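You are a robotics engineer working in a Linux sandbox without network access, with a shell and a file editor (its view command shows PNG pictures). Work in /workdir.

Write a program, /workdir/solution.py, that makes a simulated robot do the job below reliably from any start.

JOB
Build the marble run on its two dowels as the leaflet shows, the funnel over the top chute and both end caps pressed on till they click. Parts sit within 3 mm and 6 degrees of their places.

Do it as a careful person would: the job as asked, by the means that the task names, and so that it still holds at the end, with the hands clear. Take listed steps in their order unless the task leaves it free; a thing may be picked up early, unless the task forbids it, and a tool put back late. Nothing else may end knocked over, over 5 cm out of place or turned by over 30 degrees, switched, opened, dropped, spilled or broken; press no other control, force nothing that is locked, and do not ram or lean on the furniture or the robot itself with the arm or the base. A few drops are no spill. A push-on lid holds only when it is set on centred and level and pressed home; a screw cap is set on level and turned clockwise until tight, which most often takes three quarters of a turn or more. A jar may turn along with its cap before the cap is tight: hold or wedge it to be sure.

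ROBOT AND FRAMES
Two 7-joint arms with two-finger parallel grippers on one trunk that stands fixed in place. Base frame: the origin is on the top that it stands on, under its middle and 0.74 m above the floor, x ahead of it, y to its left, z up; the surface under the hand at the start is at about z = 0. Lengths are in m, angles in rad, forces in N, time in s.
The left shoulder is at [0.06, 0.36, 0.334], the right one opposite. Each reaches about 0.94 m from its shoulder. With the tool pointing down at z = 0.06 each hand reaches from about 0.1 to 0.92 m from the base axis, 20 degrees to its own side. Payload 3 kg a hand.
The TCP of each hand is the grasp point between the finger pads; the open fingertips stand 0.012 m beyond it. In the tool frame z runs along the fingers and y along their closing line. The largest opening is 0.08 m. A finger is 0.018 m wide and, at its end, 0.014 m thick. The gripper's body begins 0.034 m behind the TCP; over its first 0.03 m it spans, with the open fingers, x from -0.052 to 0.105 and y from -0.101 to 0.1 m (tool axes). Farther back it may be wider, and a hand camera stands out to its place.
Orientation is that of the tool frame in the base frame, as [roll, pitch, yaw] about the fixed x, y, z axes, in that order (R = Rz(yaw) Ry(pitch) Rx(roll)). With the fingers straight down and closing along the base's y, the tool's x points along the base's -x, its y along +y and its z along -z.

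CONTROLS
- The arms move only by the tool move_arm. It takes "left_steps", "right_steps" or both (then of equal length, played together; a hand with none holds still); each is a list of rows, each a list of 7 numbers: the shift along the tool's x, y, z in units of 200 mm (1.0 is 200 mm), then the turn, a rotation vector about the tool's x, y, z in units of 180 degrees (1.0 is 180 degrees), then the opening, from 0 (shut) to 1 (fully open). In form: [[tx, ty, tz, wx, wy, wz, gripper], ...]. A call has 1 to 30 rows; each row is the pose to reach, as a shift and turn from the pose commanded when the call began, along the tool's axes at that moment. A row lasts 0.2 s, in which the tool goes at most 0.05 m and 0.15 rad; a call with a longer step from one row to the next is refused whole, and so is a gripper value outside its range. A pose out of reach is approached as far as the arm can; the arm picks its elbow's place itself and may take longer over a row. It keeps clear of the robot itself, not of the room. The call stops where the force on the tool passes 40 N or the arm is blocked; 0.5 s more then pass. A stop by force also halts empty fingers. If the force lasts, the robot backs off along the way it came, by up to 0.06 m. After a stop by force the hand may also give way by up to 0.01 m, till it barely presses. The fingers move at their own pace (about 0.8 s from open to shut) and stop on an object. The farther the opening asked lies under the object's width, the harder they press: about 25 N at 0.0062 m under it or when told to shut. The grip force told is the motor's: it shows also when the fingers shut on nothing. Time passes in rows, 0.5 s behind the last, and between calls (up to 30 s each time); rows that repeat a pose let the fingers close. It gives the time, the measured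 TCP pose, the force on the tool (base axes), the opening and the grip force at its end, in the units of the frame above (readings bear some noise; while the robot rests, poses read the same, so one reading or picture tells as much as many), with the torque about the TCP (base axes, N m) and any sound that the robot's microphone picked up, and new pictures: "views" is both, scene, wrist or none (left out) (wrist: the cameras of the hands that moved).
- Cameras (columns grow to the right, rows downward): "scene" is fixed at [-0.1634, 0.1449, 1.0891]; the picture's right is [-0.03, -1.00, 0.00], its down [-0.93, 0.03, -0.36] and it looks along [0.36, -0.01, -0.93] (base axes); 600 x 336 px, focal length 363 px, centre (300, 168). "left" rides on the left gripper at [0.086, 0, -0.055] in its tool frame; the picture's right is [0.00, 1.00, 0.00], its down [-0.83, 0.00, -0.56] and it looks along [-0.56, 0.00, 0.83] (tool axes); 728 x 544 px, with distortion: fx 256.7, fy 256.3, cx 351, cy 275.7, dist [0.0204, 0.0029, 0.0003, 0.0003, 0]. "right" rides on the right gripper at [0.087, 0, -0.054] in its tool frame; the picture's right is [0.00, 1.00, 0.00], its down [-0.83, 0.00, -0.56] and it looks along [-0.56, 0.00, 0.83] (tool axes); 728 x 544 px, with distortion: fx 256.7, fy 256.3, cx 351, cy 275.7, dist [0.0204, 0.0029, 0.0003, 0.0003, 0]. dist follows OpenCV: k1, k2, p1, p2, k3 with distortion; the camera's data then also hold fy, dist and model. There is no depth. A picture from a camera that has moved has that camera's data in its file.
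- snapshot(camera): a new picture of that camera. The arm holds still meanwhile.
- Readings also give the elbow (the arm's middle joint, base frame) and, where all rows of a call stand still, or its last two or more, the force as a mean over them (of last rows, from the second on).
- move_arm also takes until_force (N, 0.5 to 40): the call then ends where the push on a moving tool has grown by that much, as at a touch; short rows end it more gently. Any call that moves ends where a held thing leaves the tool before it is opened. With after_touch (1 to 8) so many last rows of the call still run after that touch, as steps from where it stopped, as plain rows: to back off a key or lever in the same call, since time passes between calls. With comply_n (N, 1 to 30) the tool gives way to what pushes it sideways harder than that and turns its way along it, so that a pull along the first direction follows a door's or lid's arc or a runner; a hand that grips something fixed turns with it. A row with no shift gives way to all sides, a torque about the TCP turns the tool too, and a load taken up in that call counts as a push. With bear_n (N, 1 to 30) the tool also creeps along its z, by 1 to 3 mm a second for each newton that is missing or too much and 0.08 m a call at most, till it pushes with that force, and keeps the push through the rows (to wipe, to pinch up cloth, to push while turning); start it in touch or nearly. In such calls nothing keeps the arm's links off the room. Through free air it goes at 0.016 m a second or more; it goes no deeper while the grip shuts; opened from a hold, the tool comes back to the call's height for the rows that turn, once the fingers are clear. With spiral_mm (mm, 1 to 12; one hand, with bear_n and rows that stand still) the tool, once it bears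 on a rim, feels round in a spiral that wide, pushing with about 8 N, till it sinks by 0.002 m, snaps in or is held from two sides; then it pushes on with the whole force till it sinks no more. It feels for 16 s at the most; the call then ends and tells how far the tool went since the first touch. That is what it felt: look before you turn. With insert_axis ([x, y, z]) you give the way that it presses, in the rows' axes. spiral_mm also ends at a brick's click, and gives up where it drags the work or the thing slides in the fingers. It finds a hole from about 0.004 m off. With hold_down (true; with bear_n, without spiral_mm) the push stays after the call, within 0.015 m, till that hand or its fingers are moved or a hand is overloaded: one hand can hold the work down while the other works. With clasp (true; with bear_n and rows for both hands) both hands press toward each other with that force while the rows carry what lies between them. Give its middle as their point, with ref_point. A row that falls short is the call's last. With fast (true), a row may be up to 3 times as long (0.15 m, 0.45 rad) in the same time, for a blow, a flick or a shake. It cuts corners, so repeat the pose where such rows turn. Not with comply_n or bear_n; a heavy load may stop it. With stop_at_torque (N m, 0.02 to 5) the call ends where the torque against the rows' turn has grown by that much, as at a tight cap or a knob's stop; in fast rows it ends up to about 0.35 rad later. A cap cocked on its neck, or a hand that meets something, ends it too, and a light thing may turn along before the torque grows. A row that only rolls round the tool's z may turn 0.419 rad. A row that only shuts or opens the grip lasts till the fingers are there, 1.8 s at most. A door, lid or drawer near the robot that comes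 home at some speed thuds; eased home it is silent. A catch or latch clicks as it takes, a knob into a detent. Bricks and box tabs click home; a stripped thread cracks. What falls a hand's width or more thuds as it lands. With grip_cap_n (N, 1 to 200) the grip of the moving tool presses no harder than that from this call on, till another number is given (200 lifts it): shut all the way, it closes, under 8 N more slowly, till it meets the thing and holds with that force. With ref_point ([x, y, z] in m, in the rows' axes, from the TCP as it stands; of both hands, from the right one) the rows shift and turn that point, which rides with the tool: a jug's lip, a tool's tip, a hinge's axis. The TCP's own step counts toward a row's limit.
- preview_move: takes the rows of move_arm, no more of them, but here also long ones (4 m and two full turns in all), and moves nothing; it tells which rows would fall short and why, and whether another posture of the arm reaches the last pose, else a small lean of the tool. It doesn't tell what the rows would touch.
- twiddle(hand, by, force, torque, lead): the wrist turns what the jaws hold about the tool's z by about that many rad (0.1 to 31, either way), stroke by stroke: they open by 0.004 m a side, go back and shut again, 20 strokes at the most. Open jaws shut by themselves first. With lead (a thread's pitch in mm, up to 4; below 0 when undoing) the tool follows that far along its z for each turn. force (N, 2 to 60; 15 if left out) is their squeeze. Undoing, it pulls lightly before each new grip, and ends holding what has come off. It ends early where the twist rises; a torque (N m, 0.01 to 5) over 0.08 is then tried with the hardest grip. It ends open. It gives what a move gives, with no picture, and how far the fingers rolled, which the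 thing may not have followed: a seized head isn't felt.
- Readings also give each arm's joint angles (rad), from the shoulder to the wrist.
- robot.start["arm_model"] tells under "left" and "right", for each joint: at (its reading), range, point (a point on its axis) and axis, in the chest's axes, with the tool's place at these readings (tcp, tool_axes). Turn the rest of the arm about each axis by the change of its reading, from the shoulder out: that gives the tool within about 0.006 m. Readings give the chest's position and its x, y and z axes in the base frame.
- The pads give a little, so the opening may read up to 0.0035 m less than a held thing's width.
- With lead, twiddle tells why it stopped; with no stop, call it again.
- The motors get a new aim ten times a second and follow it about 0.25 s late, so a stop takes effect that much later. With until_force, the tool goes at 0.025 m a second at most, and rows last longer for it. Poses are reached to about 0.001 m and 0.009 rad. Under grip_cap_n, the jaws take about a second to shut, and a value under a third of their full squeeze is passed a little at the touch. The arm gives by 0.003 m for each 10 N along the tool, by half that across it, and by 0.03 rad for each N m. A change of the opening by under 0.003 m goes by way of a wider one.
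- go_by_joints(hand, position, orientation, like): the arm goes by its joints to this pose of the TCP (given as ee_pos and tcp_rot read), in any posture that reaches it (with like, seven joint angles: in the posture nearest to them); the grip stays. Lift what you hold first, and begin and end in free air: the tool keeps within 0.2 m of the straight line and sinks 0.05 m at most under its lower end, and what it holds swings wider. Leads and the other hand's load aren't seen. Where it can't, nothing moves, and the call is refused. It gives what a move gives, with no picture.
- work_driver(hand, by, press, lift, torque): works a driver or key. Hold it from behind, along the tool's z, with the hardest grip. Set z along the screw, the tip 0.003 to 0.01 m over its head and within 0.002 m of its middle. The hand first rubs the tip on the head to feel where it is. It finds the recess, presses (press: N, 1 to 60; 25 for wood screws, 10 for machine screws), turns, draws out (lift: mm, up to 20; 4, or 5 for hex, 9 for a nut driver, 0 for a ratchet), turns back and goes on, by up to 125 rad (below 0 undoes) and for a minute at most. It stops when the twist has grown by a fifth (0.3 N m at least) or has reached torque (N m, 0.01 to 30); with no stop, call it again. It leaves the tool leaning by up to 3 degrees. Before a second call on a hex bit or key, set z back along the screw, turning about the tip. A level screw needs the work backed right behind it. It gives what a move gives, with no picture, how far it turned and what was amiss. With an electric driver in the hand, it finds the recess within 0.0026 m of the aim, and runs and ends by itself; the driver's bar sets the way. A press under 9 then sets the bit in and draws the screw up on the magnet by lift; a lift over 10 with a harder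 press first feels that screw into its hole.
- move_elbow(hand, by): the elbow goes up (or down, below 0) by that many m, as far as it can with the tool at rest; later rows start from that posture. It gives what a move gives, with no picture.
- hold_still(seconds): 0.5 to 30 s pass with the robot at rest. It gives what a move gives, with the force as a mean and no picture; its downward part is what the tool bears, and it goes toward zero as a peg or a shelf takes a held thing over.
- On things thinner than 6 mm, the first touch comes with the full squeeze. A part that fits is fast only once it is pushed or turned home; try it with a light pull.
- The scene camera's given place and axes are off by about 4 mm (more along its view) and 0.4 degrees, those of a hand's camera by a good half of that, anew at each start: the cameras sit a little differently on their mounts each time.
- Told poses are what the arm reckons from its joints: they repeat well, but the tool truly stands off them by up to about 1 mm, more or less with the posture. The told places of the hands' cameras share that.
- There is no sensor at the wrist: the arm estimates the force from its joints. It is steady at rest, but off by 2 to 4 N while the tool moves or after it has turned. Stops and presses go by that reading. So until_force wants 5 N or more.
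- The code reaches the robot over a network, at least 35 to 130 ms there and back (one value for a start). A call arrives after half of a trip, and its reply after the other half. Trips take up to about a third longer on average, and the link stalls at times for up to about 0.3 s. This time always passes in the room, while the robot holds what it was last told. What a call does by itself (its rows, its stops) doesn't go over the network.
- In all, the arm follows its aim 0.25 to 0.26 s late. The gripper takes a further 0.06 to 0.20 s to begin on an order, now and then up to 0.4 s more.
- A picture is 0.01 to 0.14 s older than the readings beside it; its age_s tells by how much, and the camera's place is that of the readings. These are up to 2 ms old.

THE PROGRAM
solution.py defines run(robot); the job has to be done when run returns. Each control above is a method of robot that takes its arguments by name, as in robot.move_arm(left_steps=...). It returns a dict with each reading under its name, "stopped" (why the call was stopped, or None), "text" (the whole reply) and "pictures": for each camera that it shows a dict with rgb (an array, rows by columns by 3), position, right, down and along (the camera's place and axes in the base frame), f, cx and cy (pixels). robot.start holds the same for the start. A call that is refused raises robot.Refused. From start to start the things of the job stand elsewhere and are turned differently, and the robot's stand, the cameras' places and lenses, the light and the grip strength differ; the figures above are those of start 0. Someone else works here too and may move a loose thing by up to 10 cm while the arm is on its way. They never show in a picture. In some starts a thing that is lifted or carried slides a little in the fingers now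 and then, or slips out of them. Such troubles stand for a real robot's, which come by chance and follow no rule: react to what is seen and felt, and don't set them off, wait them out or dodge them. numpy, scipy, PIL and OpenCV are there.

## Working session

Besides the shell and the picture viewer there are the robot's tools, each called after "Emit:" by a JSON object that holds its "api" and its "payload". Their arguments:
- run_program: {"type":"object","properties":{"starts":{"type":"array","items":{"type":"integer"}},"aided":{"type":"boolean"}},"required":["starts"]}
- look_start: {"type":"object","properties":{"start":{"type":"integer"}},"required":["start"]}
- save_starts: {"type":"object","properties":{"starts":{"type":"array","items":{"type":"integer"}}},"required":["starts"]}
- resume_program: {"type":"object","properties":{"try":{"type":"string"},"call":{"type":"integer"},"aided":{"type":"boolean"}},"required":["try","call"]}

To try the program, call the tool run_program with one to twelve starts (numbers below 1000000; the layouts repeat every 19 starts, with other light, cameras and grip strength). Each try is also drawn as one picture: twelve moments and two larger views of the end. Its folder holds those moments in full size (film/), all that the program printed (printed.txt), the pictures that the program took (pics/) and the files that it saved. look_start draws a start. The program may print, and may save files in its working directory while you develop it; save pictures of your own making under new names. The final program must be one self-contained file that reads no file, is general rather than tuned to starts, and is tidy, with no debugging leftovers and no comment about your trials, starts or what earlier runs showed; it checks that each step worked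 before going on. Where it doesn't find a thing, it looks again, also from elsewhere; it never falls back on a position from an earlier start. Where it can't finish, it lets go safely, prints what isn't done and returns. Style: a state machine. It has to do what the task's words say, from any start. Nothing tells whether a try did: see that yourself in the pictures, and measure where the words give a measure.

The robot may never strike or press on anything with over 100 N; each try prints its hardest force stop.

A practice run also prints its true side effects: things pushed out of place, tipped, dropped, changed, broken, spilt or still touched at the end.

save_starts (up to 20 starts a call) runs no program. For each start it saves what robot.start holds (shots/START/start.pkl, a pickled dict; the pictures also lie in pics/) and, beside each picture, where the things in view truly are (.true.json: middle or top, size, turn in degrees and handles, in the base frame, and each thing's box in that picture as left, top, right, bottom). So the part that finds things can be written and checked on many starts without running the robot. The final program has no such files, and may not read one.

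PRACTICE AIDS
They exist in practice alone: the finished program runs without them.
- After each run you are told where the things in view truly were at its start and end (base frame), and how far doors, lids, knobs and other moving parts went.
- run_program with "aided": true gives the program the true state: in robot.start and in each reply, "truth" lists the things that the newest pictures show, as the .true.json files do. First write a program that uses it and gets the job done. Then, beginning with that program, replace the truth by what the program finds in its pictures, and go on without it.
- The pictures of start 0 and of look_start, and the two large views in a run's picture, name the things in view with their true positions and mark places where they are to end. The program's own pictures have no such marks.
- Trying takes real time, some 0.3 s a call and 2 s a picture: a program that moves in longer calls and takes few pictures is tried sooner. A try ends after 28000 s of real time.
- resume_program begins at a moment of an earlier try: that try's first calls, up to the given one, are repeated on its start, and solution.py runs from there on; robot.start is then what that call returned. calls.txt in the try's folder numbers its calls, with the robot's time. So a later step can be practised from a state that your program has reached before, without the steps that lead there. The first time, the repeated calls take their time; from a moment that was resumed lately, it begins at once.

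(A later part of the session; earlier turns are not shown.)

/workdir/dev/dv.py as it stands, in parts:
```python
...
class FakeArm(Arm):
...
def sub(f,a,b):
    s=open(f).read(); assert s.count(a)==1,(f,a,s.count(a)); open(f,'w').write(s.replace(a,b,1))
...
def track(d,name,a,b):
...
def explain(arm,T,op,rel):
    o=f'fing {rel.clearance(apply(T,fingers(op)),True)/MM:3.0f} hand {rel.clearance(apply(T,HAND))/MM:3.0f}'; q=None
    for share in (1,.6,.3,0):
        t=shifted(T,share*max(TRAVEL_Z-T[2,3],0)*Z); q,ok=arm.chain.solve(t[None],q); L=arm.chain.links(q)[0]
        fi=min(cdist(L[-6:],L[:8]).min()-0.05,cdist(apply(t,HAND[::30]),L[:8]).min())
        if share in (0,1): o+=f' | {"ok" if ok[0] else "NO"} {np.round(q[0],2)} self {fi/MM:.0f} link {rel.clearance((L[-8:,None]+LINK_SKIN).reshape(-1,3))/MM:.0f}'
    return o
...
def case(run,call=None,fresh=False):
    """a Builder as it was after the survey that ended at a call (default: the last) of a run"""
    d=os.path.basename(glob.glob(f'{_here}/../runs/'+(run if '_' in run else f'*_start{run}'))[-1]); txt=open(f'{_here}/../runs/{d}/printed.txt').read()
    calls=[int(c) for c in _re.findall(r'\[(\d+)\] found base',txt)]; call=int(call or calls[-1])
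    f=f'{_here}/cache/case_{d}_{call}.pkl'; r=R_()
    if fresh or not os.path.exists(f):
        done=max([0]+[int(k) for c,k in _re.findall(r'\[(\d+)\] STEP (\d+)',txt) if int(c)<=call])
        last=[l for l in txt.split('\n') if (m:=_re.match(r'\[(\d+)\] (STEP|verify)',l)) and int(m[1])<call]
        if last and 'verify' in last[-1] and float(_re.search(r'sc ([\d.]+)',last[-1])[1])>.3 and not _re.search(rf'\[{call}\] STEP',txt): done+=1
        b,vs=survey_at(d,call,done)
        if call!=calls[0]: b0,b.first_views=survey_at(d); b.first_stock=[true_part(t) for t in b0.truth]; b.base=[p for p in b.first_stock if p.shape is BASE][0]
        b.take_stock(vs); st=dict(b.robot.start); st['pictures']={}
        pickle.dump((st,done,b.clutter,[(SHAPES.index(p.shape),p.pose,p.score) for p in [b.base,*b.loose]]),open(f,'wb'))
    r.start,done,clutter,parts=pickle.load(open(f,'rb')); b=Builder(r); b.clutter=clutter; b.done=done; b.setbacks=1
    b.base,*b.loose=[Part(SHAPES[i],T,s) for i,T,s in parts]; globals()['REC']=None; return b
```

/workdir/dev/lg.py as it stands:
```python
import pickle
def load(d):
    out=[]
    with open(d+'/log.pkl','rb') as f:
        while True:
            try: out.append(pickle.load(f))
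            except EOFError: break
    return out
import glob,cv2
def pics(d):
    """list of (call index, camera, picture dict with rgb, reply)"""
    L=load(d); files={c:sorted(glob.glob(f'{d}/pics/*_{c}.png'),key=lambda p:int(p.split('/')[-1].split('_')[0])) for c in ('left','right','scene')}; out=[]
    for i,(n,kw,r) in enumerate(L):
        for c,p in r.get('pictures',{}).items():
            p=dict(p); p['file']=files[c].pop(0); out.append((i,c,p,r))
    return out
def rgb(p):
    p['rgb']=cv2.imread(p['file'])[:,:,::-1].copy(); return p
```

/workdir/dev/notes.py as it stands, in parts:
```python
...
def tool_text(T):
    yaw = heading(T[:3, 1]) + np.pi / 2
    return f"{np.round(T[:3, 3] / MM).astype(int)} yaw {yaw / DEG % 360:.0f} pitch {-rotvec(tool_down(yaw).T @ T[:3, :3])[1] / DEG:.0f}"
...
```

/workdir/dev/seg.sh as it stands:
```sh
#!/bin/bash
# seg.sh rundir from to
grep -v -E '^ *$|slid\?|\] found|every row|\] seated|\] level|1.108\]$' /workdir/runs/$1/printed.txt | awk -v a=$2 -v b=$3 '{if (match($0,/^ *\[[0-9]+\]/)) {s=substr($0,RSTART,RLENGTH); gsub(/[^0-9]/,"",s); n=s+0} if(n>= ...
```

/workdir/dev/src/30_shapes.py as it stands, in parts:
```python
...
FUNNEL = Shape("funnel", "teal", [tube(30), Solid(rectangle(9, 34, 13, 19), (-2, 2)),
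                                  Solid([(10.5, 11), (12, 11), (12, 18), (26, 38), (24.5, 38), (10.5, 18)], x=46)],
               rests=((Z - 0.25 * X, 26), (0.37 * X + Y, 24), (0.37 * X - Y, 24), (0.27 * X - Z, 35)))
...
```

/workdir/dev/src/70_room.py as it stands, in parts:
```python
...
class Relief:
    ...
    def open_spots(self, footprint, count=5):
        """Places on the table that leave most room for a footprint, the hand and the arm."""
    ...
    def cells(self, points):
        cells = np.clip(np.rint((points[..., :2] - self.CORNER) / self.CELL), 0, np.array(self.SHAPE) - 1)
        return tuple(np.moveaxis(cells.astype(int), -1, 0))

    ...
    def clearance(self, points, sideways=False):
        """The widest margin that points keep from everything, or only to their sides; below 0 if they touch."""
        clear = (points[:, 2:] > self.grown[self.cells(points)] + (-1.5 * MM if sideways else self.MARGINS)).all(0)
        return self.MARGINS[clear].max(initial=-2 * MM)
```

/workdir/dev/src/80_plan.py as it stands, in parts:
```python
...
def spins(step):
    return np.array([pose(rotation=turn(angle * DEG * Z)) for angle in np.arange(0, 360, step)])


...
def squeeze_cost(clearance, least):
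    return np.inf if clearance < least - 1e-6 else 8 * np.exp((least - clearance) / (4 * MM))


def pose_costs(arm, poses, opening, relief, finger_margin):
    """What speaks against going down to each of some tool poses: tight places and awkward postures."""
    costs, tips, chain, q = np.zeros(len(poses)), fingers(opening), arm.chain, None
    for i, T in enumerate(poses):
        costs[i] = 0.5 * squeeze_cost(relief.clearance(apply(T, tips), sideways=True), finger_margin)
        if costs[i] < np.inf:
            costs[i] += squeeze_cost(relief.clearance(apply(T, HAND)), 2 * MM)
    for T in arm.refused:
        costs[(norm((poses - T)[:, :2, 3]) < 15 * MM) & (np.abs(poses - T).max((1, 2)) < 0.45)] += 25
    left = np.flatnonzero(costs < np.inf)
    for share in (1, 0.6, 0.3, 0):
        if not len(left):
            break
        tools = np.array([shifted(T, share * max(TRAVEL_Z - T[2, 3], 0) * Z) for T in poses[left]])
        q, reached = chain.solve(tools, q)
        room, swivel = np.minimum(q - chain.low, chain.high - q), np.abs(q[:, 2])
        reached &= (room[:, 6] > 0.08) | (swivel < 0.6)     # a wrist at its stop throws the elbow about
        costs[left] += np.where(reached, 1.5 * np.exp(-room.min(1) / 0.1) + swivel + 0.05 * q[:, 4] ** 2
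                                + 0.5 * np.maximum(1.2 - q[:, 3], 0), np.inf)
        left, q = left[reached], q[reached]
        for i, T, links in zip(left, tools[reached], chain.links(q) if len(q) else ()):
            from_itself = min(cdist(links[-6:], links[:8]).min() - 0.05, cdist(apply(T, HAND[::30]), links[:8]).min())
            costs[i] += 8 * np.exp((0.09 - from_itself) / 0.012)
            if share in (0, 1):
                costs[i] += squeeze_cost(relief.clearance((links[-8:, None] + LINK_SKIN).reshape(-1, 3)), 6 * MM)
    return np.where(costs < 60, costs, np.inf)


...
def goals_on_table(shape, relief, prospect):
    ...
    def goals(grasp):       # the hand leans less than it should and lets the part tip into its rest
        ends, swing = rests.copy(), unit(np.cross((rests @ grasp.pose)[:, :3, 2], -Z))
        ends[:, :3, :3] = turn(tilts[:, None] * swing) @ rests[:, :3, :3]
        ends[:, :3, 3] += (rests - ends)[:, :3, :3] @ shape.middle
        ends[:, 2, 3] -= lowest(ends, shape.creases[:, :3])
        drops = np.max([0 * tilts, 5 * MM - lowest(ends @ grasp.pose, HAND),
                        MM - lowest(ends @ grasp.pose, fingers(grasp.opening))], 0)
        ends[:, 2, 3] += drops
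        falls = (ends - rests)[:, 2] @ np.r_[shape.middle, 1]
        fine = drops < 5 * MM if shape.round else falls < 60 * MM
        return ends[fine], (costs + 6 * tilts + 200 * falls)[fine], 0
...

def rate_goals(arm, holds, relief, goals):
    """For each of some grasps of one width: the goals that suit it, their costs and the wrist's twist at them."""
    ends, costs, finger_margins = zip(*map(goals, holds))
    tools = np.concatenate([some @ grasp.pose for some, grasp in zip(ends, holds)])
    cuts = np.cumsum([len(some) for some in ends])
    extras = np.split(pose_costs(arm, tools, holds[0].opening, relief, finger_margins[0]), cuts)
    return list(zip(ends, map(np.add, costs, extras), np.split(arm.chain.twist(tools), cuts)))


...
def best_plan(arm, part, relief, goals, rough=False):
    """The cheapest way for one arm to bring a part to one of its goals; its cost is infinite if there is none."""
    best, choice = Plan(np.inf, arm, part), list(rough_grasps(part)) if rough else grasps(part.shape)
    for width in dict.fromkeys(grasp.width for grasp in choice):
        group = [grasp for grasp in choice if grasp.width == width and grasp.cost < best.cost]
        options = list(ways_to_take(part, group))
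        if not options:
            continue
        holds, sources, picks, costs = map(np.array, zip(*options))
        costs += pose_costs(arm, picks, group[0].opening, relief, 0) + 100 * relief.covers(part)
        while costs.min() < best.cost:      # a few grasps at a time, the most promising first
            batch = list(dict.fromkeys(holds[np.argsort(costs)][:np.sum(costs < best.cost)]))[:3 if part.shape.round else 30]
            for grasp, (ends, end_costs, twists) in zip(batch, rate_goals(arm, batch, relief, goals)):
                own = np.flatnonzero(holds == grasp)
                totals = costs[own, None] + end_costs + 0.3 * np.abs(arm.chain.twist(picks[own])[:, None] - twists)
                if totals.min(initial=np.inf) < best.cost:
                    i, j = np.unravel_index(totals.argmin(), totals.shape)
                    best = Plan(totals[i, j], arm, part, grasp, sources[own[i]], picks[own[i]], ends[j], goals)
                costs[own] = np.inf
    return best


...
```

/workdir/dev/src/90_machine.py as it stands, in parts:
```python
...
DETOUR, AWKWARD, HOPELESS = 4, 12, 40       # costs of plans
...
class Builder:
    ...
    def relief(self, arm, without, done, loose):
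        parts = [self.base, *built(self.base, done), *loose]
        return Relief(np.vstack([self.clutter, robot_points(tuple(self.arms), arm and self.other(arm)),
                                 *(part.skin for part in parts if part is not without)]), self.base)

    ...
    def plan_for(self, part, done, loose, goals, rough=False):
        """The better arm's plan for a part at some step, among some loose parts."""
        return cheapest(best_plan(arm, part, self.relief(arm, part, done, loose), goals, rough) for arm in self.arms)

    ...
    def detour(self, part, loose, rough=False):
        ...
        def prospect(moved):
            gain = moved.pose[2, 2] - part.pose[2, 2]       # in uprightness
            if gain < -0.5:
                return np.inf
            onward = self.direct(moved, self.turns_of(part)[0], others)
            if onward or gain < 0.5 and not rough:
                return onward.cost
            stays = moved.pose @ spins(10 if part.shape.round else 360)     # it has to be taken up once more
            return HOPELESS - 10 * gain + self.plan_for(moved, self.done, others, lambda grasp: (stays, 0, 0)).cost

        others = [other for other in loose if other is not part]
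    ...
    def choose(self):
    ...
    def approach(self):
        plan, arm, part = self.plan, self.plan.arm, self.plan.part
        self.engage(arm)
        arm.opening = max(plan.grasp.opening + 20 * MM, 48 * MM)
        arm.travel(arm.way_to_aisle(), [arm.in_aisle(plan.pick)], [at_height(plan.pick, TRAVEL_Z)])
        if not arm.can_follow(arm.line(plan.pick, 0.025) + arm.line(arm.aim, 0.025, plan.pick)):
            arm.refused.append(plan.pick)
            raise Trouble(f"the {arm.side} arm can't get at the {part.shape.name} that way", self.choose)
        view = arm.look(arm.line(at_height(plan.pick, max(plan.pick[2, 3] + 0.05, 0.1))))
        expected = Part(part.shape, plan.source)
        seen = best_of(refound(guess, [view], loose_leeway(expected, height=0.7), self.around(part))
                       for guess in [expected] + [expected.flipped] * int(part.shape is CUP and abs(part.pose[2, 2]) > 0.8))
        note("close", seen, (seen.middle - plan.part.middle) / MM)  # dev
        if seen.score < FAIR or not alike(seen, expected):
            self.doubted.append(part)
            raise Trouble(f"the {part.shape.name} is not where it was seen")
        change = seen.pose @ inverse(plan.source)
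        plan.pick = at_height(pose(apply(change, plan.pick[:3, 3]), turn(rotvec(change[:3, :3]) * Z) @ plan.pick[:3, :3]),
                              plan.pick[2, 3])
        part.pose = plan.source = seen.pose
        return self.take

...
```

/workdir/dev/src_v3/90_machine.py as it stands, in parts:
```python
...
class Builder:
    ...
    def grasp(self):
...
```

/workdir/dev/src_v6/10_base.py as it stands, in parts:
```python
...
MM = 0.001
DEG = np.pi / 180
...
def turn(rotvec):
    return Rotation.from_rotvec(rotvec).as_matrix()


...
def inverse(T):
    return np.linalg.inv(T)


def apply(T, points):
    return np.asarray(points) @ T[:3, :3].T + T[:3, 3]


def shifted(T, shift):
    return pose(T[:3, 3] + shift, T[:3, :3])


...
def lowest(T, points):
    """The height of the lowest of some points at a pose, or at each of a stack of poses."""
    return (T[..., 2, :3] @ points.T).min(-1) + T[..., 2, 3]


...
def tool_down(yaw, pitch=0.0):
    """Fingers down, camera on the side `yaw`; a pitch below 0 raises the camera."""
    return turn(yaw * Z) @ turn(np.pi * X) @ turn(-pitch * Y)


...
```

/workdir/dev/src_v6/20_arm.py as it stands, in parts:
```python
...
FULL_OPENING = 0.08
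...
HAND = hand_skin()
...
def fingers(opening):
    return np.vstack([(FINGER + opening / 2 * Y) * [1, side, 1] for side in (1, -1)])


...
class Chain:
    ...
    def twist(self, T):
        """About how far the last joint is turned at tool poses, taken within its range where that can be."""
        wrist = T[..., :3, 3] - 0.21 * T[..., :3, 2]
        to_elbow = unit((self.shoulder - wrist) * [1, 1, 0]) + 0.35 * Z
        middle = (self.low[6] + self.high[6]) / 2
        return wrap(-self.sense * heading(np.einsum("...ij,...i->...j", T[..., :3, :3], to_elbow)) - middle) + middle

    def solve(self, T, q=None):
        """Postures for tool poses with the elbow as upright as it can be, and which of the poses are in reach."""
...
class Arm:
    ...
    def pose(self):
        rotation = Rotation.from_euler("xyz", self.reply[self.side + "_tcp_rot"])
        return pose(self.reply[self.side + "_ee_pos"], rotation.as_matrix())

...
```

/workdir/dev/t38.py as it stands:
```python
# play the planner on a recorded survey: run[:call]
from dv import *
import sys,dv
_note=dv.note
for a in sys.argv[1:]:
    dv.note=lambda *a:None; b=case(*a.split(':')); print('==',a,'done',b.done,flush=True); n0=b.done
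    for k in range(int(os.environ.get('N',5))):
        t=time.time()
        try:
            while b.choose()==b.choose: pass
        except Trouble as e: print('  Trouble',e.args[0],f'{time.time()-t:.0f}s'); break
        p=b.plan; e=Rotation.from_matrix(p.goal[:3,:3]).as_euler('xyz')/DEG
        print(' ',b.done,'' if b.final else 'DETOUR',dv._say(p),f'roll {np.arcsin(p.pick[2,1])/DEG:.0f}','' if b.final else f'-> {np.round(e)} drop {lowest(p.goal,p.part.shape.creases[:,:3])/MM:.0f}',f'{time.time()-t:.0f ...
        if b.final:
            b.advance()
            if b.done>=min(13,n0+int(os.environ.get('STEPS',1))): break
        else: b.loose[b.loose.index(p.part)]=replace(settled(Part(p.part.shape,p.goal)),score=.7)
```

Emit:
{"api": "resume_program", "payload": {"try": "024_start93", "call": 395, "aided": true}}

```text
start 93: the program ran to its end; ended at 2294 s after 265 calls; force stops 0; side effects: none; picture: runs/027_start93/film.png
truly, at the start (base frame, m): catch cup middle [0.489, 0.106, 0.009], turned -9.0 degrees; short spacer middle [0.458, -0.076, 0.012], turned -157.0 degrees; medium spacer middle [0.46, 0.057, 0.024], turned -177.0 degrees; marble chute middle [0.326, 0.364, 0.034], turned -176.0 degrees; short spacer middle [0.195, -0.226, 0.016], turned -21.0 degrees; long spacer middle [0.507, -0.246, 0.036], turned 8.0 degrees; marble chute middle [0.329, 0.316, 0.034], turned -176.0 degrees; short spacer middle [0.289, -0.221, 0.016], turned 30.0 degrees; long spacer middle [0.267, 0.132, 0.036], turned 115.0 degrees; marble chute middle [0.333, 0.268, 0.034], turned -176.0 degrees; marble funnel middle [0.219, -0.031, 0.014], turned -80.0 degrees; red end cap middle [0.468, 0.001, 0.007], turned -46.0 degrees; red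 end cap middle [0.275, -0.111, 0.007], turned 1.0 degrees; marble run leaflet middle [0.626, 0.045, 0.133], turned -90.0 degrees; marble run base middle [0.365, 0.045, 0.123], turned -90.0 degrees; spacer rack middle [0.322, -0.203, 0.015], turned -86.0 degrees
truly, at the end (base frame, m): catch cup middle [0.364, -0.037, 0.023], turned 125.0 degrees; medium spacer middle [0.364, 0.155, 0.042], turned -162.0 degrees; marble chute middle [0.365, 0.045, 0.126], turned 90.0 degrees; long spacer middle [0.364, 0.156, 0.154], turned -91.0 degrees; marble chute middle [0.364, 0.045, 0.064], turned -90.0 degrees; short spacer middle [0.364, -0.065, 0.03], turned 42.0 degrees; long spacer middle [0.365, -0.064, 0.092], turned 95.0 degrees; marble chute middle [0.365, 0.045, 0.188], turned -90.0 degrees; marble funnel middle [0.213, -0.083, 0.019], turned -91.0 degrees; red end cap middle [0.468, 0.001, 0.007], turned -46.0 degrees; red end cap middle [0.275, -0.111, 0.007], turned 1.0 degrees
```

Emit:
{"api": "resume_program", "payload": {"try": "024_start100", "call": 419, "aided": true}}

```text
start 100: the program ran to its end; ended at 2418 s after 334 calls; force stops 0; side effects: none; picture: runs/028_start100/film.png
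truly, at the start (base frame, m): catch cup middle [0.173, -0.153, 0.009], turned 109.0 degrees; medium spacer middle [0.271, -0.102, 0.024], turned 92.0 degrees; marble chute middle [0.397, 0.377, 0.013], turned -180.0 degrees; short spacer middle [0.567, -0.247, 0.012], turned 20.0 degrees; long spacer middle [0.445, -0.148, 0.036], turned 18.0 degrees; marble chute middle [0.365, 0.235, 0.034], turned -180.0 degrees; short spacer middle [0.478, -0.304, 0.012], turned 81.0 degrees; long spacer middle [0.488, -0.072, 0.036], turned -86.0 degrees; marble chute middle [0.365, 0.187, 0.034], turned -180.0 degrees; marble funnel middle [0.265, -0.223, 0.023], turned -96.0 degrees; red end cap middle [0.258, 0.032, 0.007], turned -73.0 degrees; red end cap middle [0.187, -0.025, 0.007], turned 167.0 degrees; marble run leaflet middle [0.621, 0.007, 0.133], turned -90.0 degrees; chute rest middle [0.365, 0.235, 0.022], turned -90.0 degrees; marble run base middle [0.365, -0.005, 0.123], turned -90.0 degrees; spacer rack middle [0.365, -0.235, 0.015], turned -90.0 degrees
truly, at the end (base frame, m): marble chute middle [0.364, -0.004, 0.126], turned 90.0 degrees; short spacer middle [0.363, -0.114, 0.154], turned 45.0 degrees; long spacer middle [0.365, 0.106, 0.154], turned 42.0 degrees; marble chute middle [0.364, -0.003, 0.064], turned -90.0 degrees; long spacer middle [0.362, -0.114, 0.092], turned -101.0 degrees; marble chute middle [0.363, -0.003, 0.188], turned -91.0 degrees; marble funnel middle [0.363, 0.075, 0.222], turned -92.0 degrees; red end cap middle [0.364, 0.106, 0.243], turned -4.0 degrees; red end cap middle [0.362, -0.114, 0.191], turned -102.0 degrees
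```

```bash
cd /workdir/dev && sed -i 's/|1.108\\\]\$/|tilt: .[0-9., ]*.$/' seg.sh; for d in 026_start85 027_start93 028_start100; do echo == $d; W=165 ./seg.sh $d 0 999 | grep -E "STEP|Trouble|close|grip|pinched|in hand|set down|retarget|thud|Error" | head -24; done
```

```text
== 026_start85
[27] STEP 9 DETOUR right chute cost 33.2 w68 pick [412 174  18] yaw 160 pitch -25 grasp [137   0  -7] yaw 227 pitch -0 to [123 -81  35] yaw 320 pitch 5
Trouble: 1.2000000000000002 is not a number from 0 to 1
[55] STEP 9 DETOUR right chute cost 33.4 w68 pick [412 174  18] yaw 160 pitch -25 grasp [136   0  -7] yaw 227 pitch -1 to [123 -82  35] yaw 320 pitch 4
Trouble: 1.2000000000000002 is not a number from 0 to 1
[87] STEP 9 DETOUR right chute cost 33.5 w68 pick [411 174  19] yaw 160 pitch -25 grasp [137   0  -7] yaw 227 pitch -0 to [123 -81  35] yaw 320 pitch 5
Trouble: 1.2000000000000002 is not a number from 0 to 1
[119] STEP 9 DETOUR right chute cost 35.0 w68 pick [412 174  18] yaw 160 pitch -25 grasp [136   0  -7] yaw 227 pitch -0 to [123 -81  35] yaw 320 pitch 5
Trouble: 1.2000000000000002 is not a number from 0 to 1
[151] STEP 9 DETOUR right chute cost 33.2 w68 pick [412 174  18] yaw 160 pitch -25 grasp [137   0  -7] yaw 227 pitch -0 to [123 -81  35] yaw 320 pitch 5
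Trouble: 1.2000000000000002 is not a number from 0 to 1
[183] STEP 9 DETOUR right chute cost 34.0 w68 pick [411 174  18] yaw 160 pitch -25 grasp [137   0  -7] yaw 227 pitch -0 to [123 -81  35] yaw 320 pitch 5
Trouble: 1.2000000000000002 is not a number from 0 to 1
[215] STEP 9 DETOUR right chute cost 33.4 w68 pick [412 174  18] yaw 160 pitch -25 grasp [137   0  -7] yaw 227 pitch -0 to [123 -81  35] yaw 320 pitch 5
Trouble: 1.2000000000000002 is not a number from 0 to 1
[247] STEP 9 DETOUR right chute cost 33.5 w68 pick [411 174  18] yaw 160 pitch -25 grasp [136   0  -7] yaw 227 pitch -0 to [123 -81  36] yaw 320 pitch 5
== 027_start93
[26] STEP 10 DETOUR left funnel cost 23.9 w36 pick [386 262  21] yaw 60 pitch -0 grasp [ 0  0 15] yaw 151 pitch -12 to [232 109  36] yaw 102 pitch -15
[31] close funnel [380.9 232.1  17.1] [ -62.8   11.4 -106.7] sc 0.61 <err [0.9 0.1 0.1] y-107 t63> [0.5 0.2 0.4]
[34] grip 33.90 [ 0.4 -1.2 -2.5]
[34] pinched funnel [380.8 232.   17.5] [ -62.6   11.2 -107.2] sc 0.63 <err [ 0.8 -0.   0.5] y-107 t63>
Trouble: stopped in row 8 (left hand): the held thing left the tool
[64] STEP 10 DETOUR left funnel cost 64.7 w44 pick [408 250  34] yaw 240 pitch -25 grasp [21 -1  6] yaw 27 pitch 135 to [213 -61  32] yaw 59 pitch -28
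[74] close funnel [406.9 265.1  27.3] [-168.1  -25.7   87.7] sc 0.59 <err [-0.1 -0.9 -0.7] y88 t152> [-0.3  0.   0.5]
[77] grip 3.00 [-0.1  0.   0.8]
[77] pinched funnel [408.4 264.9  27.1] [-162.5  -23.5   74.3] sc 0.11 <err [-4.6  4.9 -0.9] y60 t155>
[80] in hand funnel [212.6 -74.7 329.9] [-179.8  -15.2  -90.4] sc 0.10 <err [ 4.6 -4.7 -3.1] y-102 t152> [-0.  -0.3 -0. ] [ 0.  -0.   0.6] 3.00
Trouble: the funnel sits awry in the fingers
[80] retarget 12.84
[110] STEP 10 DETOUR left funnel cost 51.1 w24 pick [211 -39  17] yaw 90 pitch -0 grasp [ 0  0 15] yaw 337 pitch 163 to [213 -44  17] yaw 112 pitch -3
[120] close funnel [199.5 -67.   21.5] [-173.6  -14.8 -113.2] sc 0.58 <err [0.5 0.  0.5] y-113 t164> [0.5 0.4 0.2]
[123] grip 18.10 [-2.  -0.2 -0.4]
[123] pinched funnel [201.1 -67.3  21.3] [-172.6  -14.3 -112.8] sc 0.41 <err [1.1 0.7 0.3] y-113 t164>
[125] in hand funnel [212.9 -74.9 344.7] [-180.   -15.   -89.9] sc 0.49 <err [0.9 0.1 0.7] y-90 t165> [ 0.3 -0.1 -0.2] [-0.1 -0.2  0. ] 18.10
[125] retarget 45.44
[129] set down funnel [212.4 -80.4  20.3] [180.   -0.1 -89.4] sc 0.47 <err [0.4 0.6 1.3] y-89 t180>
[129] STEP 10 DETOUR left funnel cost 49.9 w24 pick [212 -50  24] yaw 100 pitch -25 grasp [ 0  0 15] yaw 351 pitch 155 to [213 -44  17] yaw 99 pitch -10
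[135] close funnel [212.9 -81.3  19.4] [179.9  -0.1 -89.5] sc 0.61 <err [ 0.9 -0.3  0.4] y-89 t180> [ 0.4 -0.9 -0.9]
[138] grip 19.00 [ 0.  -1.  -0.6]
[138] pinched funnel [212.7 -81.4  19.2] [179.5  -0.3 -90.3] sc 0.44 <err [-0.3 -0.4  0.2] y-90 t180>
[140] in hand funnel [210.5 -73.7 342.6] [-178.8  -15.3  -94. ] sc 0.45 <err [0.5 0.3 0.6] y-94 t165> [-0.2 -0.1 -0.1] [0.1 0.2 3.8] 18.70
== 028_start100
[26] STEP 10 DETOUR left funnel cost 37.3 w20 pick [ 226 -132   15] yaw 33 pitch -0 grasp [ 2  6 -2] yaw 255 pitch -90 to [168 206  43] yaw 216 pitch -67
[37] close funnel [226.9 -94.9  19.6] [ 90.1 -19.1 123. ] sc 0.56 <err [-1.1  0.1 -0.4] y123 t90> [-0.4  1.1  1.2]
[40] grip 17.90 [ 1.3 -0.8  0.7]
[40] pinched funnel [226.6 -94.8  19.9] [ 90.3 -19.4 123. ] sc 0.60 <err [-0.4  0.2 -0.1] y123 t90>
[44] in hand funnel [182.4 175.7 353.7] [ 25.4   5.9 -40.2] sc 0.62 <err [-0.6 -0.3  0.7] y-40 t26> [-0.4  0.1  0.2] [-0.2 -0.2  0.5] 17.90
[44] retarget inf
[44] retarget 9.19
[74] STEP 10 DETOUR left funnel cost 31.4 w20 pick [ 222 -106   16] yaw 160 pitch -1 grasp [ 2  6 -2] yaw 255 pitch -90 to [173 159  43] yaw 126 pitch -67
[85] close funnel [ 192.1 -124.7   19.8] [  90.   -19.3 -110.6] sc 0.57 <err [-0.9  0.3 -0.2] y-110 t90> [-0.4  1.3 -0.3]
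[88] grip 18.20 [ 0.2 -1.2  2.5]
[88] pinched funnel [ 192.3 -124.5   19.6] [  90.1  -19.1 -110.5] sc 0.61 <err [-0.7  0.5 -0.4] y-110 t90>
[91] in hand funnel [141.9 145.3 353.1] [  25.4    6.4 -130.4] sc 0.62 <err [-0.1  0.3  0.1] y-130 t26> [ 0.4 -0.4  0.4] [ 0.1 -0.   0.2] 18.20
[91] retarget 49.03
Trouble: the left hand fell short of its pose
[96] retarget 9.29
[125] STEP 10 DETOUR left funnel cost 31.7 w20 pick [ 221 -106   16] yaw 159 pitch -1 grasp [ 3  7 -2] yaw 255 pitch -90 to [174 158  43] yaw 126 pitch -67
[136] close funnel [ 191.8 -125.2   19.6] [  89.9  -19.1 -110.7] sc 0.58 <err [-0.2 -0.2 -0.4] y-111 t90> [0.2 1.  0.4]
[139] grip 18.20 [-0.3  0.2  2. ]
[139] pinched funnel [ 191.  -125.4   20.5] [  90.3  -20.2 -111. ] sc 0.62 <err [-1.   0.6  0.5] y-111 t90>
[142] in hand funnel [142.2 146.2 353.5] [  25.3    6.5 -130.3] sc 0.62 <err [0.2 0.2 0.5] y-130 t26> [-0.3 -0.4  0.1] [0.  0.1 0. ] 18.20
[142] retarget 71.93
Trouble: the left hand fell short of its pose
[147] retarget 9.29
[176] STEP 10 DETOUR left funnel cost 31.4 w20 pick [ 222 -106   16] yaw 162 pitch -0 grasp [ 2  6 -2] yaw 255 pitch -90 to [173 159  43] yaw 126 pitch -67
```

```bash
cd /workdir/dev && W=165 ./seg.sh 028_start100 176 999 | grep -E "STEP 10|Trouble|set down|retarget|thud|Error" | head -14; cat > x.py <<'E'
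from dv import *
L=lg.load('../runs/028_start100'); a=FakeArm('left',L[0][2]); print(a.chain.low,a.chain.high)
for i,(n,kw,r) in enumerate(L):
    if 'out of reach' in r.get('text','') and n=='move_arm':
        print(i,[l for l in r['text'].split('\n') if 'reach' in l][0][:300])
        for j in (i-1,i):
            a.reply=L[j][2]; print('  ',tool_text(a.pose),a.joints,a.chain.solve(a.pose[None]))
T=pose([.173,.159,.043],tool_down(126*DEG,-67*DEG)); b=case('024_start100'); print(explain(a,T,.028,b.relief(b.arms[0],None,10,[])))
E
python x.py | tail -12
```

```text
[176] STEP 10 DETOUR left funnel cost 31.4 w20 pick [ 222 -106   16] yaw 162 pitch -0 grasp [ 2  6 -2] yaw 255 pitch -90 to [173 159  43] yaw 126 pitch -67
[193] retarget inf
[193] retarget 9.32
[223] STEP 10 DETOUR left funnel cost 32.3 w48 pick [ 176 -131   25] yaw 180 pitch -0 grasp [43  1 33] yaw 250 pitch -88 to [190  99  60] yaw 128 pitch -63
[239] retarget 17.35
[244] set down funnel [205.5 103.3  13.3] [  -5.7   17.9 -148.9] sc 0.53 <err [ 0.5  1.3 -0.7] y-147 t14>
[244] STEP 10  right funnel cost 2.8 w20 pick [230 118  25] yaw 227 pitch 9 grasp [ 0  0 21] yaw 15 pitch -10 to [365 105 225] yaw 285 pitch -10
[261] retarget 2.06
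[280] retarget 0.42
[315] retarget 2.59
[-2.86 -1.73 -2.86  0.1  -2.86 -0.58 -3.65] [2.86 1.73 2.86 3.04 2.86 3.12 2.08]
93 left hand out of reach, approached as far as the arm can: row 22 (row 22: the arm would meet the robot's body; short by 0.013 m and 0.0 rad)
   [342 176 340] yaw 222 pitch -6 [ 0.65 -0.67 -0.12  2.67  0.04  1.16  1.28] (array([[ 0.53, -0.67, -0.  ,  2.67,  0.12,  1.16,  1.21]]), array([ True]))
   [126 176 143] yaw 213 pitch -81 [ 0.97  0.17 -0.6   2.91  0.93  1.55  0.26] (array([[ 0.35,  0.14, -0.01,  2.92,  0.87,  1.48,  0.31]]), array([ True]))
144 left hand out of reach, approached as far as the arm can: row 23 (row 23: the arm would meet the robot's body; short by 0.013 m and 0.0 rad)
   [360 176 340] yaw 222 pitch -0 [ 0.64 -0.63 -0.08  2.64 -0.05  1.12  1.33] (array([[ 0.55, -0.62, -0.  ,  2.64,  0.  ,  1.12,  1.28]]), array([ True]))
   [126 176 144] yaw 213 pitch -81 [ 1.19  0.22 -0.8   2.89  0.95  1.61  0.23] (array([[ 0.35,  0.15, -0.01,  2.91,  0.87,  1.49,  0.31]]), array([ True]))
fing  28 hand  -2 | ok [ 1.   -0.17 -0.    2.37  0.06  2.11  0.05] self 254 link 28 | ok [1.01 0.53 0.   2.42 0.06 1.36 0.01] self 299 link 20
```

```bash
cd /workdir/dev && cat > x.py <<'E'
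from dv import *
import dv
b=case('024_start100'); b.choose(); p=b.plan; a=p.arm; rel=b.relief(a,p.part,10,b.loose)
for g in (p.grasp,replace(p.grasp,pose=inverse(p.source)@p.pick)):
    (e,c,t),=rate_goals(a,[g],rel,p.goals); i=np.abs(e-p.goal).max((1,2)).argmin(); T=e[i]@g.pose
    print(len(e),np.sort(c)[:6],c[i],tool_text(T),explain(a,T,g.opening,rel),lowest(T,HAND))
    H=apply(T,HAND); bad=H[:,2]<rel.grown[rel.cells(H)][:,1]+.002; print(H[bad][:3]/MM,rel.grown[rel.cells(H[bad][:3])][:,1])
print(b.relief(None,p.part,13,b.loose).open_spots((FUNNEL.body[:60]-FUNNEL.middle)@turn(90*DEG*Z)))
E
python x.py
```

```text
[] STEP 10 DETOUR left funnel cost 27.7 w20 pick [ 226 -132   15] yaw 33 pitch -0 grasp [ 2  6 -2] yaw 255 pitch -90 to [ 213 -120   43] yaw 126 pitch -67
72 [19.08 20.47 23.37 27.88 46.08   inf] 19.07538392236042 [ 211 -115   40] yaw 126 pitch -67 fing  28 hand   4 | ok [ 1.18  0.67 -0.    1.2   0.2   2.44  0.45] self 376 link 28 | ok [1.19 1.09 0.   1.25 0.15 1.97 0.36] self 394 link 28 0.0050000000000000044
[] []
72 [21.79 23.56 42.58   inf   inf   inf] 21.788589173272953 [ 213 -120   40] yaw 126 pitch -67 fing  28 hand   2 | ok [ 1.18  0.69 -0.    1.16  0.21  2.46  0.45] self 376 link 28 | ok [1.19 1.11 0.   1.21 0.16 2.   0.36] self 395 link 28 0.0049999999999999975
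[] []
[array([ 0.24, -0.09,  0.  ]), array([0.2 , 0.11, 0.  ]), array([ 0.18, -0.13,  0.  ]), array([0.14, 0.15, 0.  ]), array([0.27, 0.11, 0.  ])]
```

```bash
cd /workdir/dev && python - <<'E'
from dv import sub
f='src/90_machine.py'
sub(f,'arm.opening = max(plan.grasp.opening + 20 * MM, 48 * MM)','arm.opening = np.clip(plan.grasp.opening + 20 * MM, 48 * MM, FULL_OPENING)')
sub(f,'return HOPELESS - 10 * gain + self','return HOPELESS * (2 - gain) + self')
sub('src/80_plan.py','5 * MM - lowest(ends @ grasp.pose, HAND)','(5 if shape.round else 11) * MM - lowest(ends @ grasp.pose, HAND)')
sub('src/80_plan.py','falls < 60 * MM','falls < 65 * MM')
E
sed -i "s/if call!=calls\[0\]: b0/if call!=calls[0] and d[:3]<'025': b0/" dv.py; time N=3 timeout 578 ./two.sh t38.py 027_start93:110 024_start100 024_start101 027_start93:64
```

```text
== 027_start93:110 done 10
  10 DETOUR left funnel cost 91.3 w24 pick [211 -39  17] yaw 90 pitch -0 grasp [ 0  0 15] yaw 337 pitch 163 to [213 -44  17] yaw 112 pitch -3 roll 0 -> [180. -15. -90.] drop 0 144s
  10 DETOUR left funnel cost 89.3 w20 pick [212 -44  17] yaw 90 pitch -12 grasp [ 0  0 15] yaw 0 pitch 153 to [212 -44  17] yaw 90 pitch -12 roll 0 -> [180. -15. -90.] drop 0 145s
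  10 DETOUR left funnel cost 89.3 w20 pick [212 -44  17] yaw 90 pitch -12 grasp [ 0  0 15] yaw 0 pitch 153 to [212 -44  17] yaw 90 pitch -12 roll 0 -> [180. -15. -90.] drop 0 151s
== 024_start100 done 10
  10 DETOUR left funnel cost 27.0 w20 pick [ 226 -132   15] yaw 33 pitch -0 grasp [ 2  6 -2] yaw 255 pitch -90 to [ 213 -120   49] yaw 126 pitch -67 roll -4 -> [  25.    6. -130.] drop 44 17s
  10  left funnel cost 3.1 w20 pick [ 203 -114   24] yaw 196 pitch 2 grasp [ 0  0 21] yaw 330 pitch -10 to [364 105 224] yaw 240 pitch -10 roll 7  0s
== 024_start101 done 10
  10 DETOUR right funnel cost 33.0 w48 pick [ 225 -134   27] yaw 270 pitch -12 grasp [43  0 32] yaw 103 pitch -91 to [229 -59  69] yaw 267 pitch -63 roll 0 -> [-26.   8. 175.] drop 41 57s
  10  right funnel cost 3.3 w20 pick [272 -54  24] yaw 180 pitch 4 grasp [ 0  0 21] yaw 0 pitch -10 to [365 155 225] yaw 270 pitch -10 roll -0  0s
== 027_start93:64 done 10
  10 DETOUR left funnel cost 107.2 w44 pick [408 250  34] yaw 240 pitch -25 grasp [21 -1  6] yaw 27 pitch 135 to [213 -61  32] yaw 59 pitch -28 roll 0 -> [180. -15. -90.] drop 0 113s
  10 DETOUR left funnel cost 89.3 w20 pick [212 -44  17] yaw 90 pitch -12 grasp [ 0  0 15] yaw 0 pitch 153 to [212 -44  17] yaw 90 pitch -12 roll 0 -> [180. -15. -90.] drop 0 146s
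  10 DETOUR left funnel cost 89.3 w20 pick [212 -44  17] yaw 90 pitch -12 grasp [ 0  0 15] yaw 0 pitch 153 to [212 -44  17] yaw 90 pitch -12 roll 0 -> [180. -15. -90.] drop 0 154s
real	8m8.501s
user	15m56.340s
sys	0m0.521s
```

```bash
cd /workdir/dev && python - <<'E'
from dv import sub
f='src/90_machine.py'
sub(f,'''            stays = moved.pose @ spins(10 if part.shape.round else 360)     # it has to be taken up once more
            return HOPELESS * (2 - gain) + self.plan_for(moved, self.done, others, lambda grasp: (stays, 0, 0)).cost
''','''            lifted = shifted(moved.pose, 0.02 * Z) @ spins(10 if part.shape.round else 360)     # for one more detour
            return HOPELESS * (2 - gain) + self.plan_for(moved, self.done, others, lambda grasp: (lifted, 0, 0)).cost
''')
f='src/80_plan.py'
sub(f,'''def pose_costs(arm, poses, opening, relief, finger_margin):
    """What speaks against going down to each of some tool poses: tight places and awkward postures."""
    costs, tips, chain, q = np.zeros(len(poses)), fingers(opening), arm.chain, None
    for i, T in enumerate(poses):
        costs[i] = 0.5 * squeeze_cost(relief.clearance(apply(T, tips), sideways=True), finger_margin)
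        if costs[i] < np.inf:
            costs[i] += squeeze_cost(relief.clearance(apply(T, HAND)), 2 * MM)
''','''def pose_costs(arm, poses, opening, relief, finger_margin, limits=np.inf):
    """What speaks against going down to each of some tool poses: tight places and awkward postures."""
    costs, limits, tips, chain, q = np.zeros(len(poses)), np.minimum(limits, 60), fingers(opening), arm.chain, None
    for i in np.flatnonzero(costs < limits):
        costs[i] = 0.5 * squeeze_cost(relief.clearance(apply(poses[i], tips), sideways=True), finger_margin)
    for i in np.flatnonzero(costs < limits):
        costs[i] += squeeze_cost(relief.clearance(apply(poses[i], HAND)), 2 * MM)
''')
sub(f,'left = np.flatnonzero(costs < np.inf)','left = np.flatnonzero(costs < limits)')
sub(f,'np.where(costs < 60, costs, np.inf)','np.where(costs < limits, costs, np.inf)')
sub(f,'''def rate_goals(arm, holds, relief, goals):''','''def rate_goals(arm, holds, relief, goals, limit=np.inf):''')
sub(f,'''    cuts = np.cumsum([len(some) for some in ends])
    extras = np.split(pose_costs(arm, tools, holds[0].opening, relief, finger_margins[0]), cuts)
    return list(zip(ends, map(np.add, costs, extras), np.split(arm.chain.twist(tools), cuts)))
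''','''    costs = np.concatenate([np.broadcast_to(cost, len(some)) for some, cost in zip(ends, costs)])
    costs = costs + pose_costs(arm, tools, holds[0].opening, relief, finger_margins[0], limit - costs)
    cuts = np.cumsum([len(some) for some in ends])
    return list(zip(ends, np.split(costs, cuts), np.split(arm.chain.twist(tools), cuts)))
''')
sub(f,'''            for grasp, (ends, end_costs, twists) in zip(batch, rate_goals(arm, batch, relief, goals)):
''','''            ratings = rate_goals(arm, batch, relief, goals, best.cost - costs.min())
            for grasp, (ends, end_costs, twists) in zip(batch, ratings):
''')
E
time N=3 timeout 578 ./two.sh t38.py 027_start93:110 027_start93:64; ./build.sh; python - <<'E'
from dv import *
track('027_start93','funnel',33,37)
E
```

```text
== 027_start93:110 done 10
  10 DETOUR left funnel cost 63.6 w20 pick [211 -34  33] yaw 97 pitch -43 grasp [ 0  0 -2] yaw 330 pitch 120 to [241  19  24] yaw 147 pitch 13 roll -1 -> [-110.  -37. -105.] drop 5 37s
  10 DETOUR right funnel cost 35.3 w52 pick [260 -31  24] yaw 320 pitch -12 grasp [43  1 33] yaw 110 pitch -101 to [238 -20  72] yaw 278 pitch -76 roll 0 -> [-25.   7. 175.] drop 44 59s
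  10  right funnel cost 3.3 w20 pick [282 -14  24] yaw 180 pitch 4 grasp [ 0  0 21] yaw 0 pitch -10 to [365 155 225] yaw 270 pitch -10 roll -0  0s
== 027_start93:64 done 10
  10 DETOUR right funnel cost 69.3 w20 pick [410 228  32] yaw 300 pitch -32 grasp [ 0  0 -2] yaw 330 pitch 120 to [204  92  24] yaw 327 pitch 13 roll -3 -> [-110.  -37.   75.] drop 5 36s
  10 DETOUR right funnel cost 27.5 w20 pick [199  90  16] yaw 155 pitch -0 grasp [ 2 -6 -2] yaw 105 pitch -90 to [244 -63  48] yaw 279 pitch -67 roll 5 -> [-25.   6. 175.] drop 44 17s
  10  left funnel cost 3.3 w20 pick [242 -74  24] yaw 165 pitch 4 grasp [ 0  0 21] yaw 345 pitch -10 to [365 155 225] yaw 255 pitch -10 roll 4  0s
built
33 1291.8 [386.  262.3  21.9] [0.0, -1.3, -2.7] w 0.044 0.0 ([380.0, 232.0, 17.0], -107.0, 63, [-29.2, 10.0, 4.9]) 
34 1293.6 [385.9 262.3  21.8] [0.4, -1.2, -2.5] w 0.0339 43.9 ([380.0, 232.0, 17.0], -107.0, 63, [-29.2, 10.0, 4.8]) 
35 1295.1 [385.6 262.9  51.4] [0.1, -1.2, -2.8] w 0.0339 44.2 ([380.0, 233.0, 47.0], -107.0, 63, [-28.7, 10.1, 4.4]) 
36 1297.2 [386.  262.9 269.4] [0.1, -1.2, -1.8] w 0.0 34.1 ([407.0, 266.0, 28.0], 88.0, 152, [12.2, 15.0, 241.6]) 
37 1298.4 [385.8 263.  268.6] [0.6, -0.8, -0.9] w 0.0 34.0 ([407.0, 266.0, 28.0], 88.0, 152, [12.7, 16.0, 240.7]) 
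real	1m37.052s
user	2m29.085s
sys	0m0.306s
```

Emit:
{"api": "resume_program", "payload": {"try": "024_start85", "call": 356, "aided": true}}

```text
start 85: the program ran to its end; ended at 1674 s after 184 calls; force stops 11, the hardest at 59 N; side effects: run chute1 is still touched; picture: runs/029_start85/film.png
truly, at the start (base frame, m): catch cup middle [0.174, 0.211, 0.009], turned 110.0 degrees; short spacer middle [0.227, -0.012, 0.012], turned 146.0 degrees; medium spacer middle [0.236, -0.215, 0.024], turned 132.0 degrees; marble chute middle [0.307, 0.433, 0.013], turned 173.0 degrees; short spacer middle [0.44, 0.01, 0.012], turned 119.0 degrees; long spacer middle [0.431, 0.072, 0.036], turned 166.0 degrees; marble chute middle [0.3, 0.324, 0.034], turned 176.0 degrees; short spacer middle [0.108, -0.084, 0.012], turned 168.0 degrees; long spacer middle [0.334, -0.213, 0.036], turned 28.0 degrees; marble chute middle [0.297, 0.276, 0.034], turned 176.0 degrees; marble funnel middle [0.228, -0.131, 0.023], turned -168.0 degrees; red end cap middle [0.171, 0.058, 0.007], turned 137.0 degrees; red end cap middle [0.158, 0.131, 0.007], turned -22.0 degrees; marble run leaflet middle [0.579, 0.095, 0.133], turned -90.0 degrees; chute rest middle [0.3, 0.324, 0.022], turned -94.0 degrees; marble run base middle [0.315, 0.095, 0.123], turned -90.0 degrees
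truly, at the end (base frame, m): catch cup middle [0.305, -0.006, 0.023], turned -2.0 degrees; short spacer middle [0.31, -0.034, 0.03], turned 168.0 degrees; medium spacer middle [0.269, 0.182, 0.042], turned -12.0 degrees; marble chute middle [0.044, 0.05, 0.018], turned 75.0 degrees; long spacer middle [0.269, 0.183, 0.154], turned 25.0 degrees; marble chute middle [0.29, 0.075, 0.064], turned -79.0 degrees; short spacer middle [0.311, -0.033, 0.154], turned -149.0 degrees; long spacer middle [0.311, -0.033, 0.092], turned 49.0 degrees; marble chute middle [0.29, 0.074, 0.126], turned 101.0 degrees; marble funnel middle [0.228, -0.133, 0.023], turned -167.0 degrees; red end cap middle [0.162, 0.054, 0.007], turned 148.0 degrees; red end cap middle [0.158, 0.131, 0.007], turned -22.0 degrees; marble run base middle [0.29, 0.074, 0.123], turned -79.0 degrees; chute rest middle [0.3, 0.324, 0.022], turned -93.0 degrees; spacer rack middle [0.315, -0.128, 0.015], turned -92.0 degrees; long rail middle [0.315, -0.259, 0.027], turned 0.0 degrees
```

Emit:
{"api": "resume_program", "payload": {"try": "024_start84", "call": 231, "aided": true}}

```text
start 84: the program ran to its end; ended at 3244 s after 737 calls; force stops 0; side effects: none; picture: runs/030_start84/film.png
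truly, at the start (base frame, m): catch cup middle [0.177, 0.131, 0.009], turned -32.0 degrees; short spacer middle [0.485, -0.088, 0.012], turned 13.0 degrees; medium spacer middle [0.148, -0.212, 0.024], turned -123.0 degrees; marble chute middle [0.338, 0.4, 0.013], turned 8.0 degrees; short spacer middle [0.205, -0.052, 0.012], turned -103.0 degrees; long spacer middle [0.49, -0.016, 0.036], turned 157.0 degrees; marble chute middle [0.346, 0.271, 0.034], turned 179.0 degrees; short spacer middle [0.246, 0.104, 0.012], turned -100.0 degrees; long spacer middle [0.534, -0.242, 0.036], turned -4.0 degrees; marble chute middle [0.345, 0.223, 0.034], turned 179.0 degrees; marble funnel middle [0.136, -0.072, 0.014], turned -74.0 degrees; red end cap middle [0.463, 0.127, 0.007], turned -6.0 degrees; red end cap middle [0.16, 0.076, 0.007], turned 177.0 degrees; marble run leaflet middle [0.629, 0.045, 0.133], turned -90.0 degrees; marble run base middle [0.365, 0.045, 0.123], turned -90.0 degrees; chute rest middle [0.346, 0.271, 0.022], turned -91.0 degrees
truly, at the end (base frame, m): catch cup middle [0.361, -0.041, 0.023], turned 95.0 degrees; marble chute middle [0.355, 0.041, 0.188], turned -86.0 degrees; long spacer middle [0.362, -0.069, 0.092], turned 147.0 degrees; marble chute middle [0.354, 0.041, 0.064], turned -86.0 degrees; long spacer middle [0.347, 0.151, 0.154], turned 43.0 degrees; marble chute middle [0.355, 0.041, 0.126], turned 94.0 degrees; marble funnel middle [0.349, 0.12, 0.222], turned -85.0 degrees; red end cap middle [0.363, -0.068, 0.189], turned 33.0 degrees; red end cap middle [0.346, 0.151, 0.243], turned -148.0 degrees
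```

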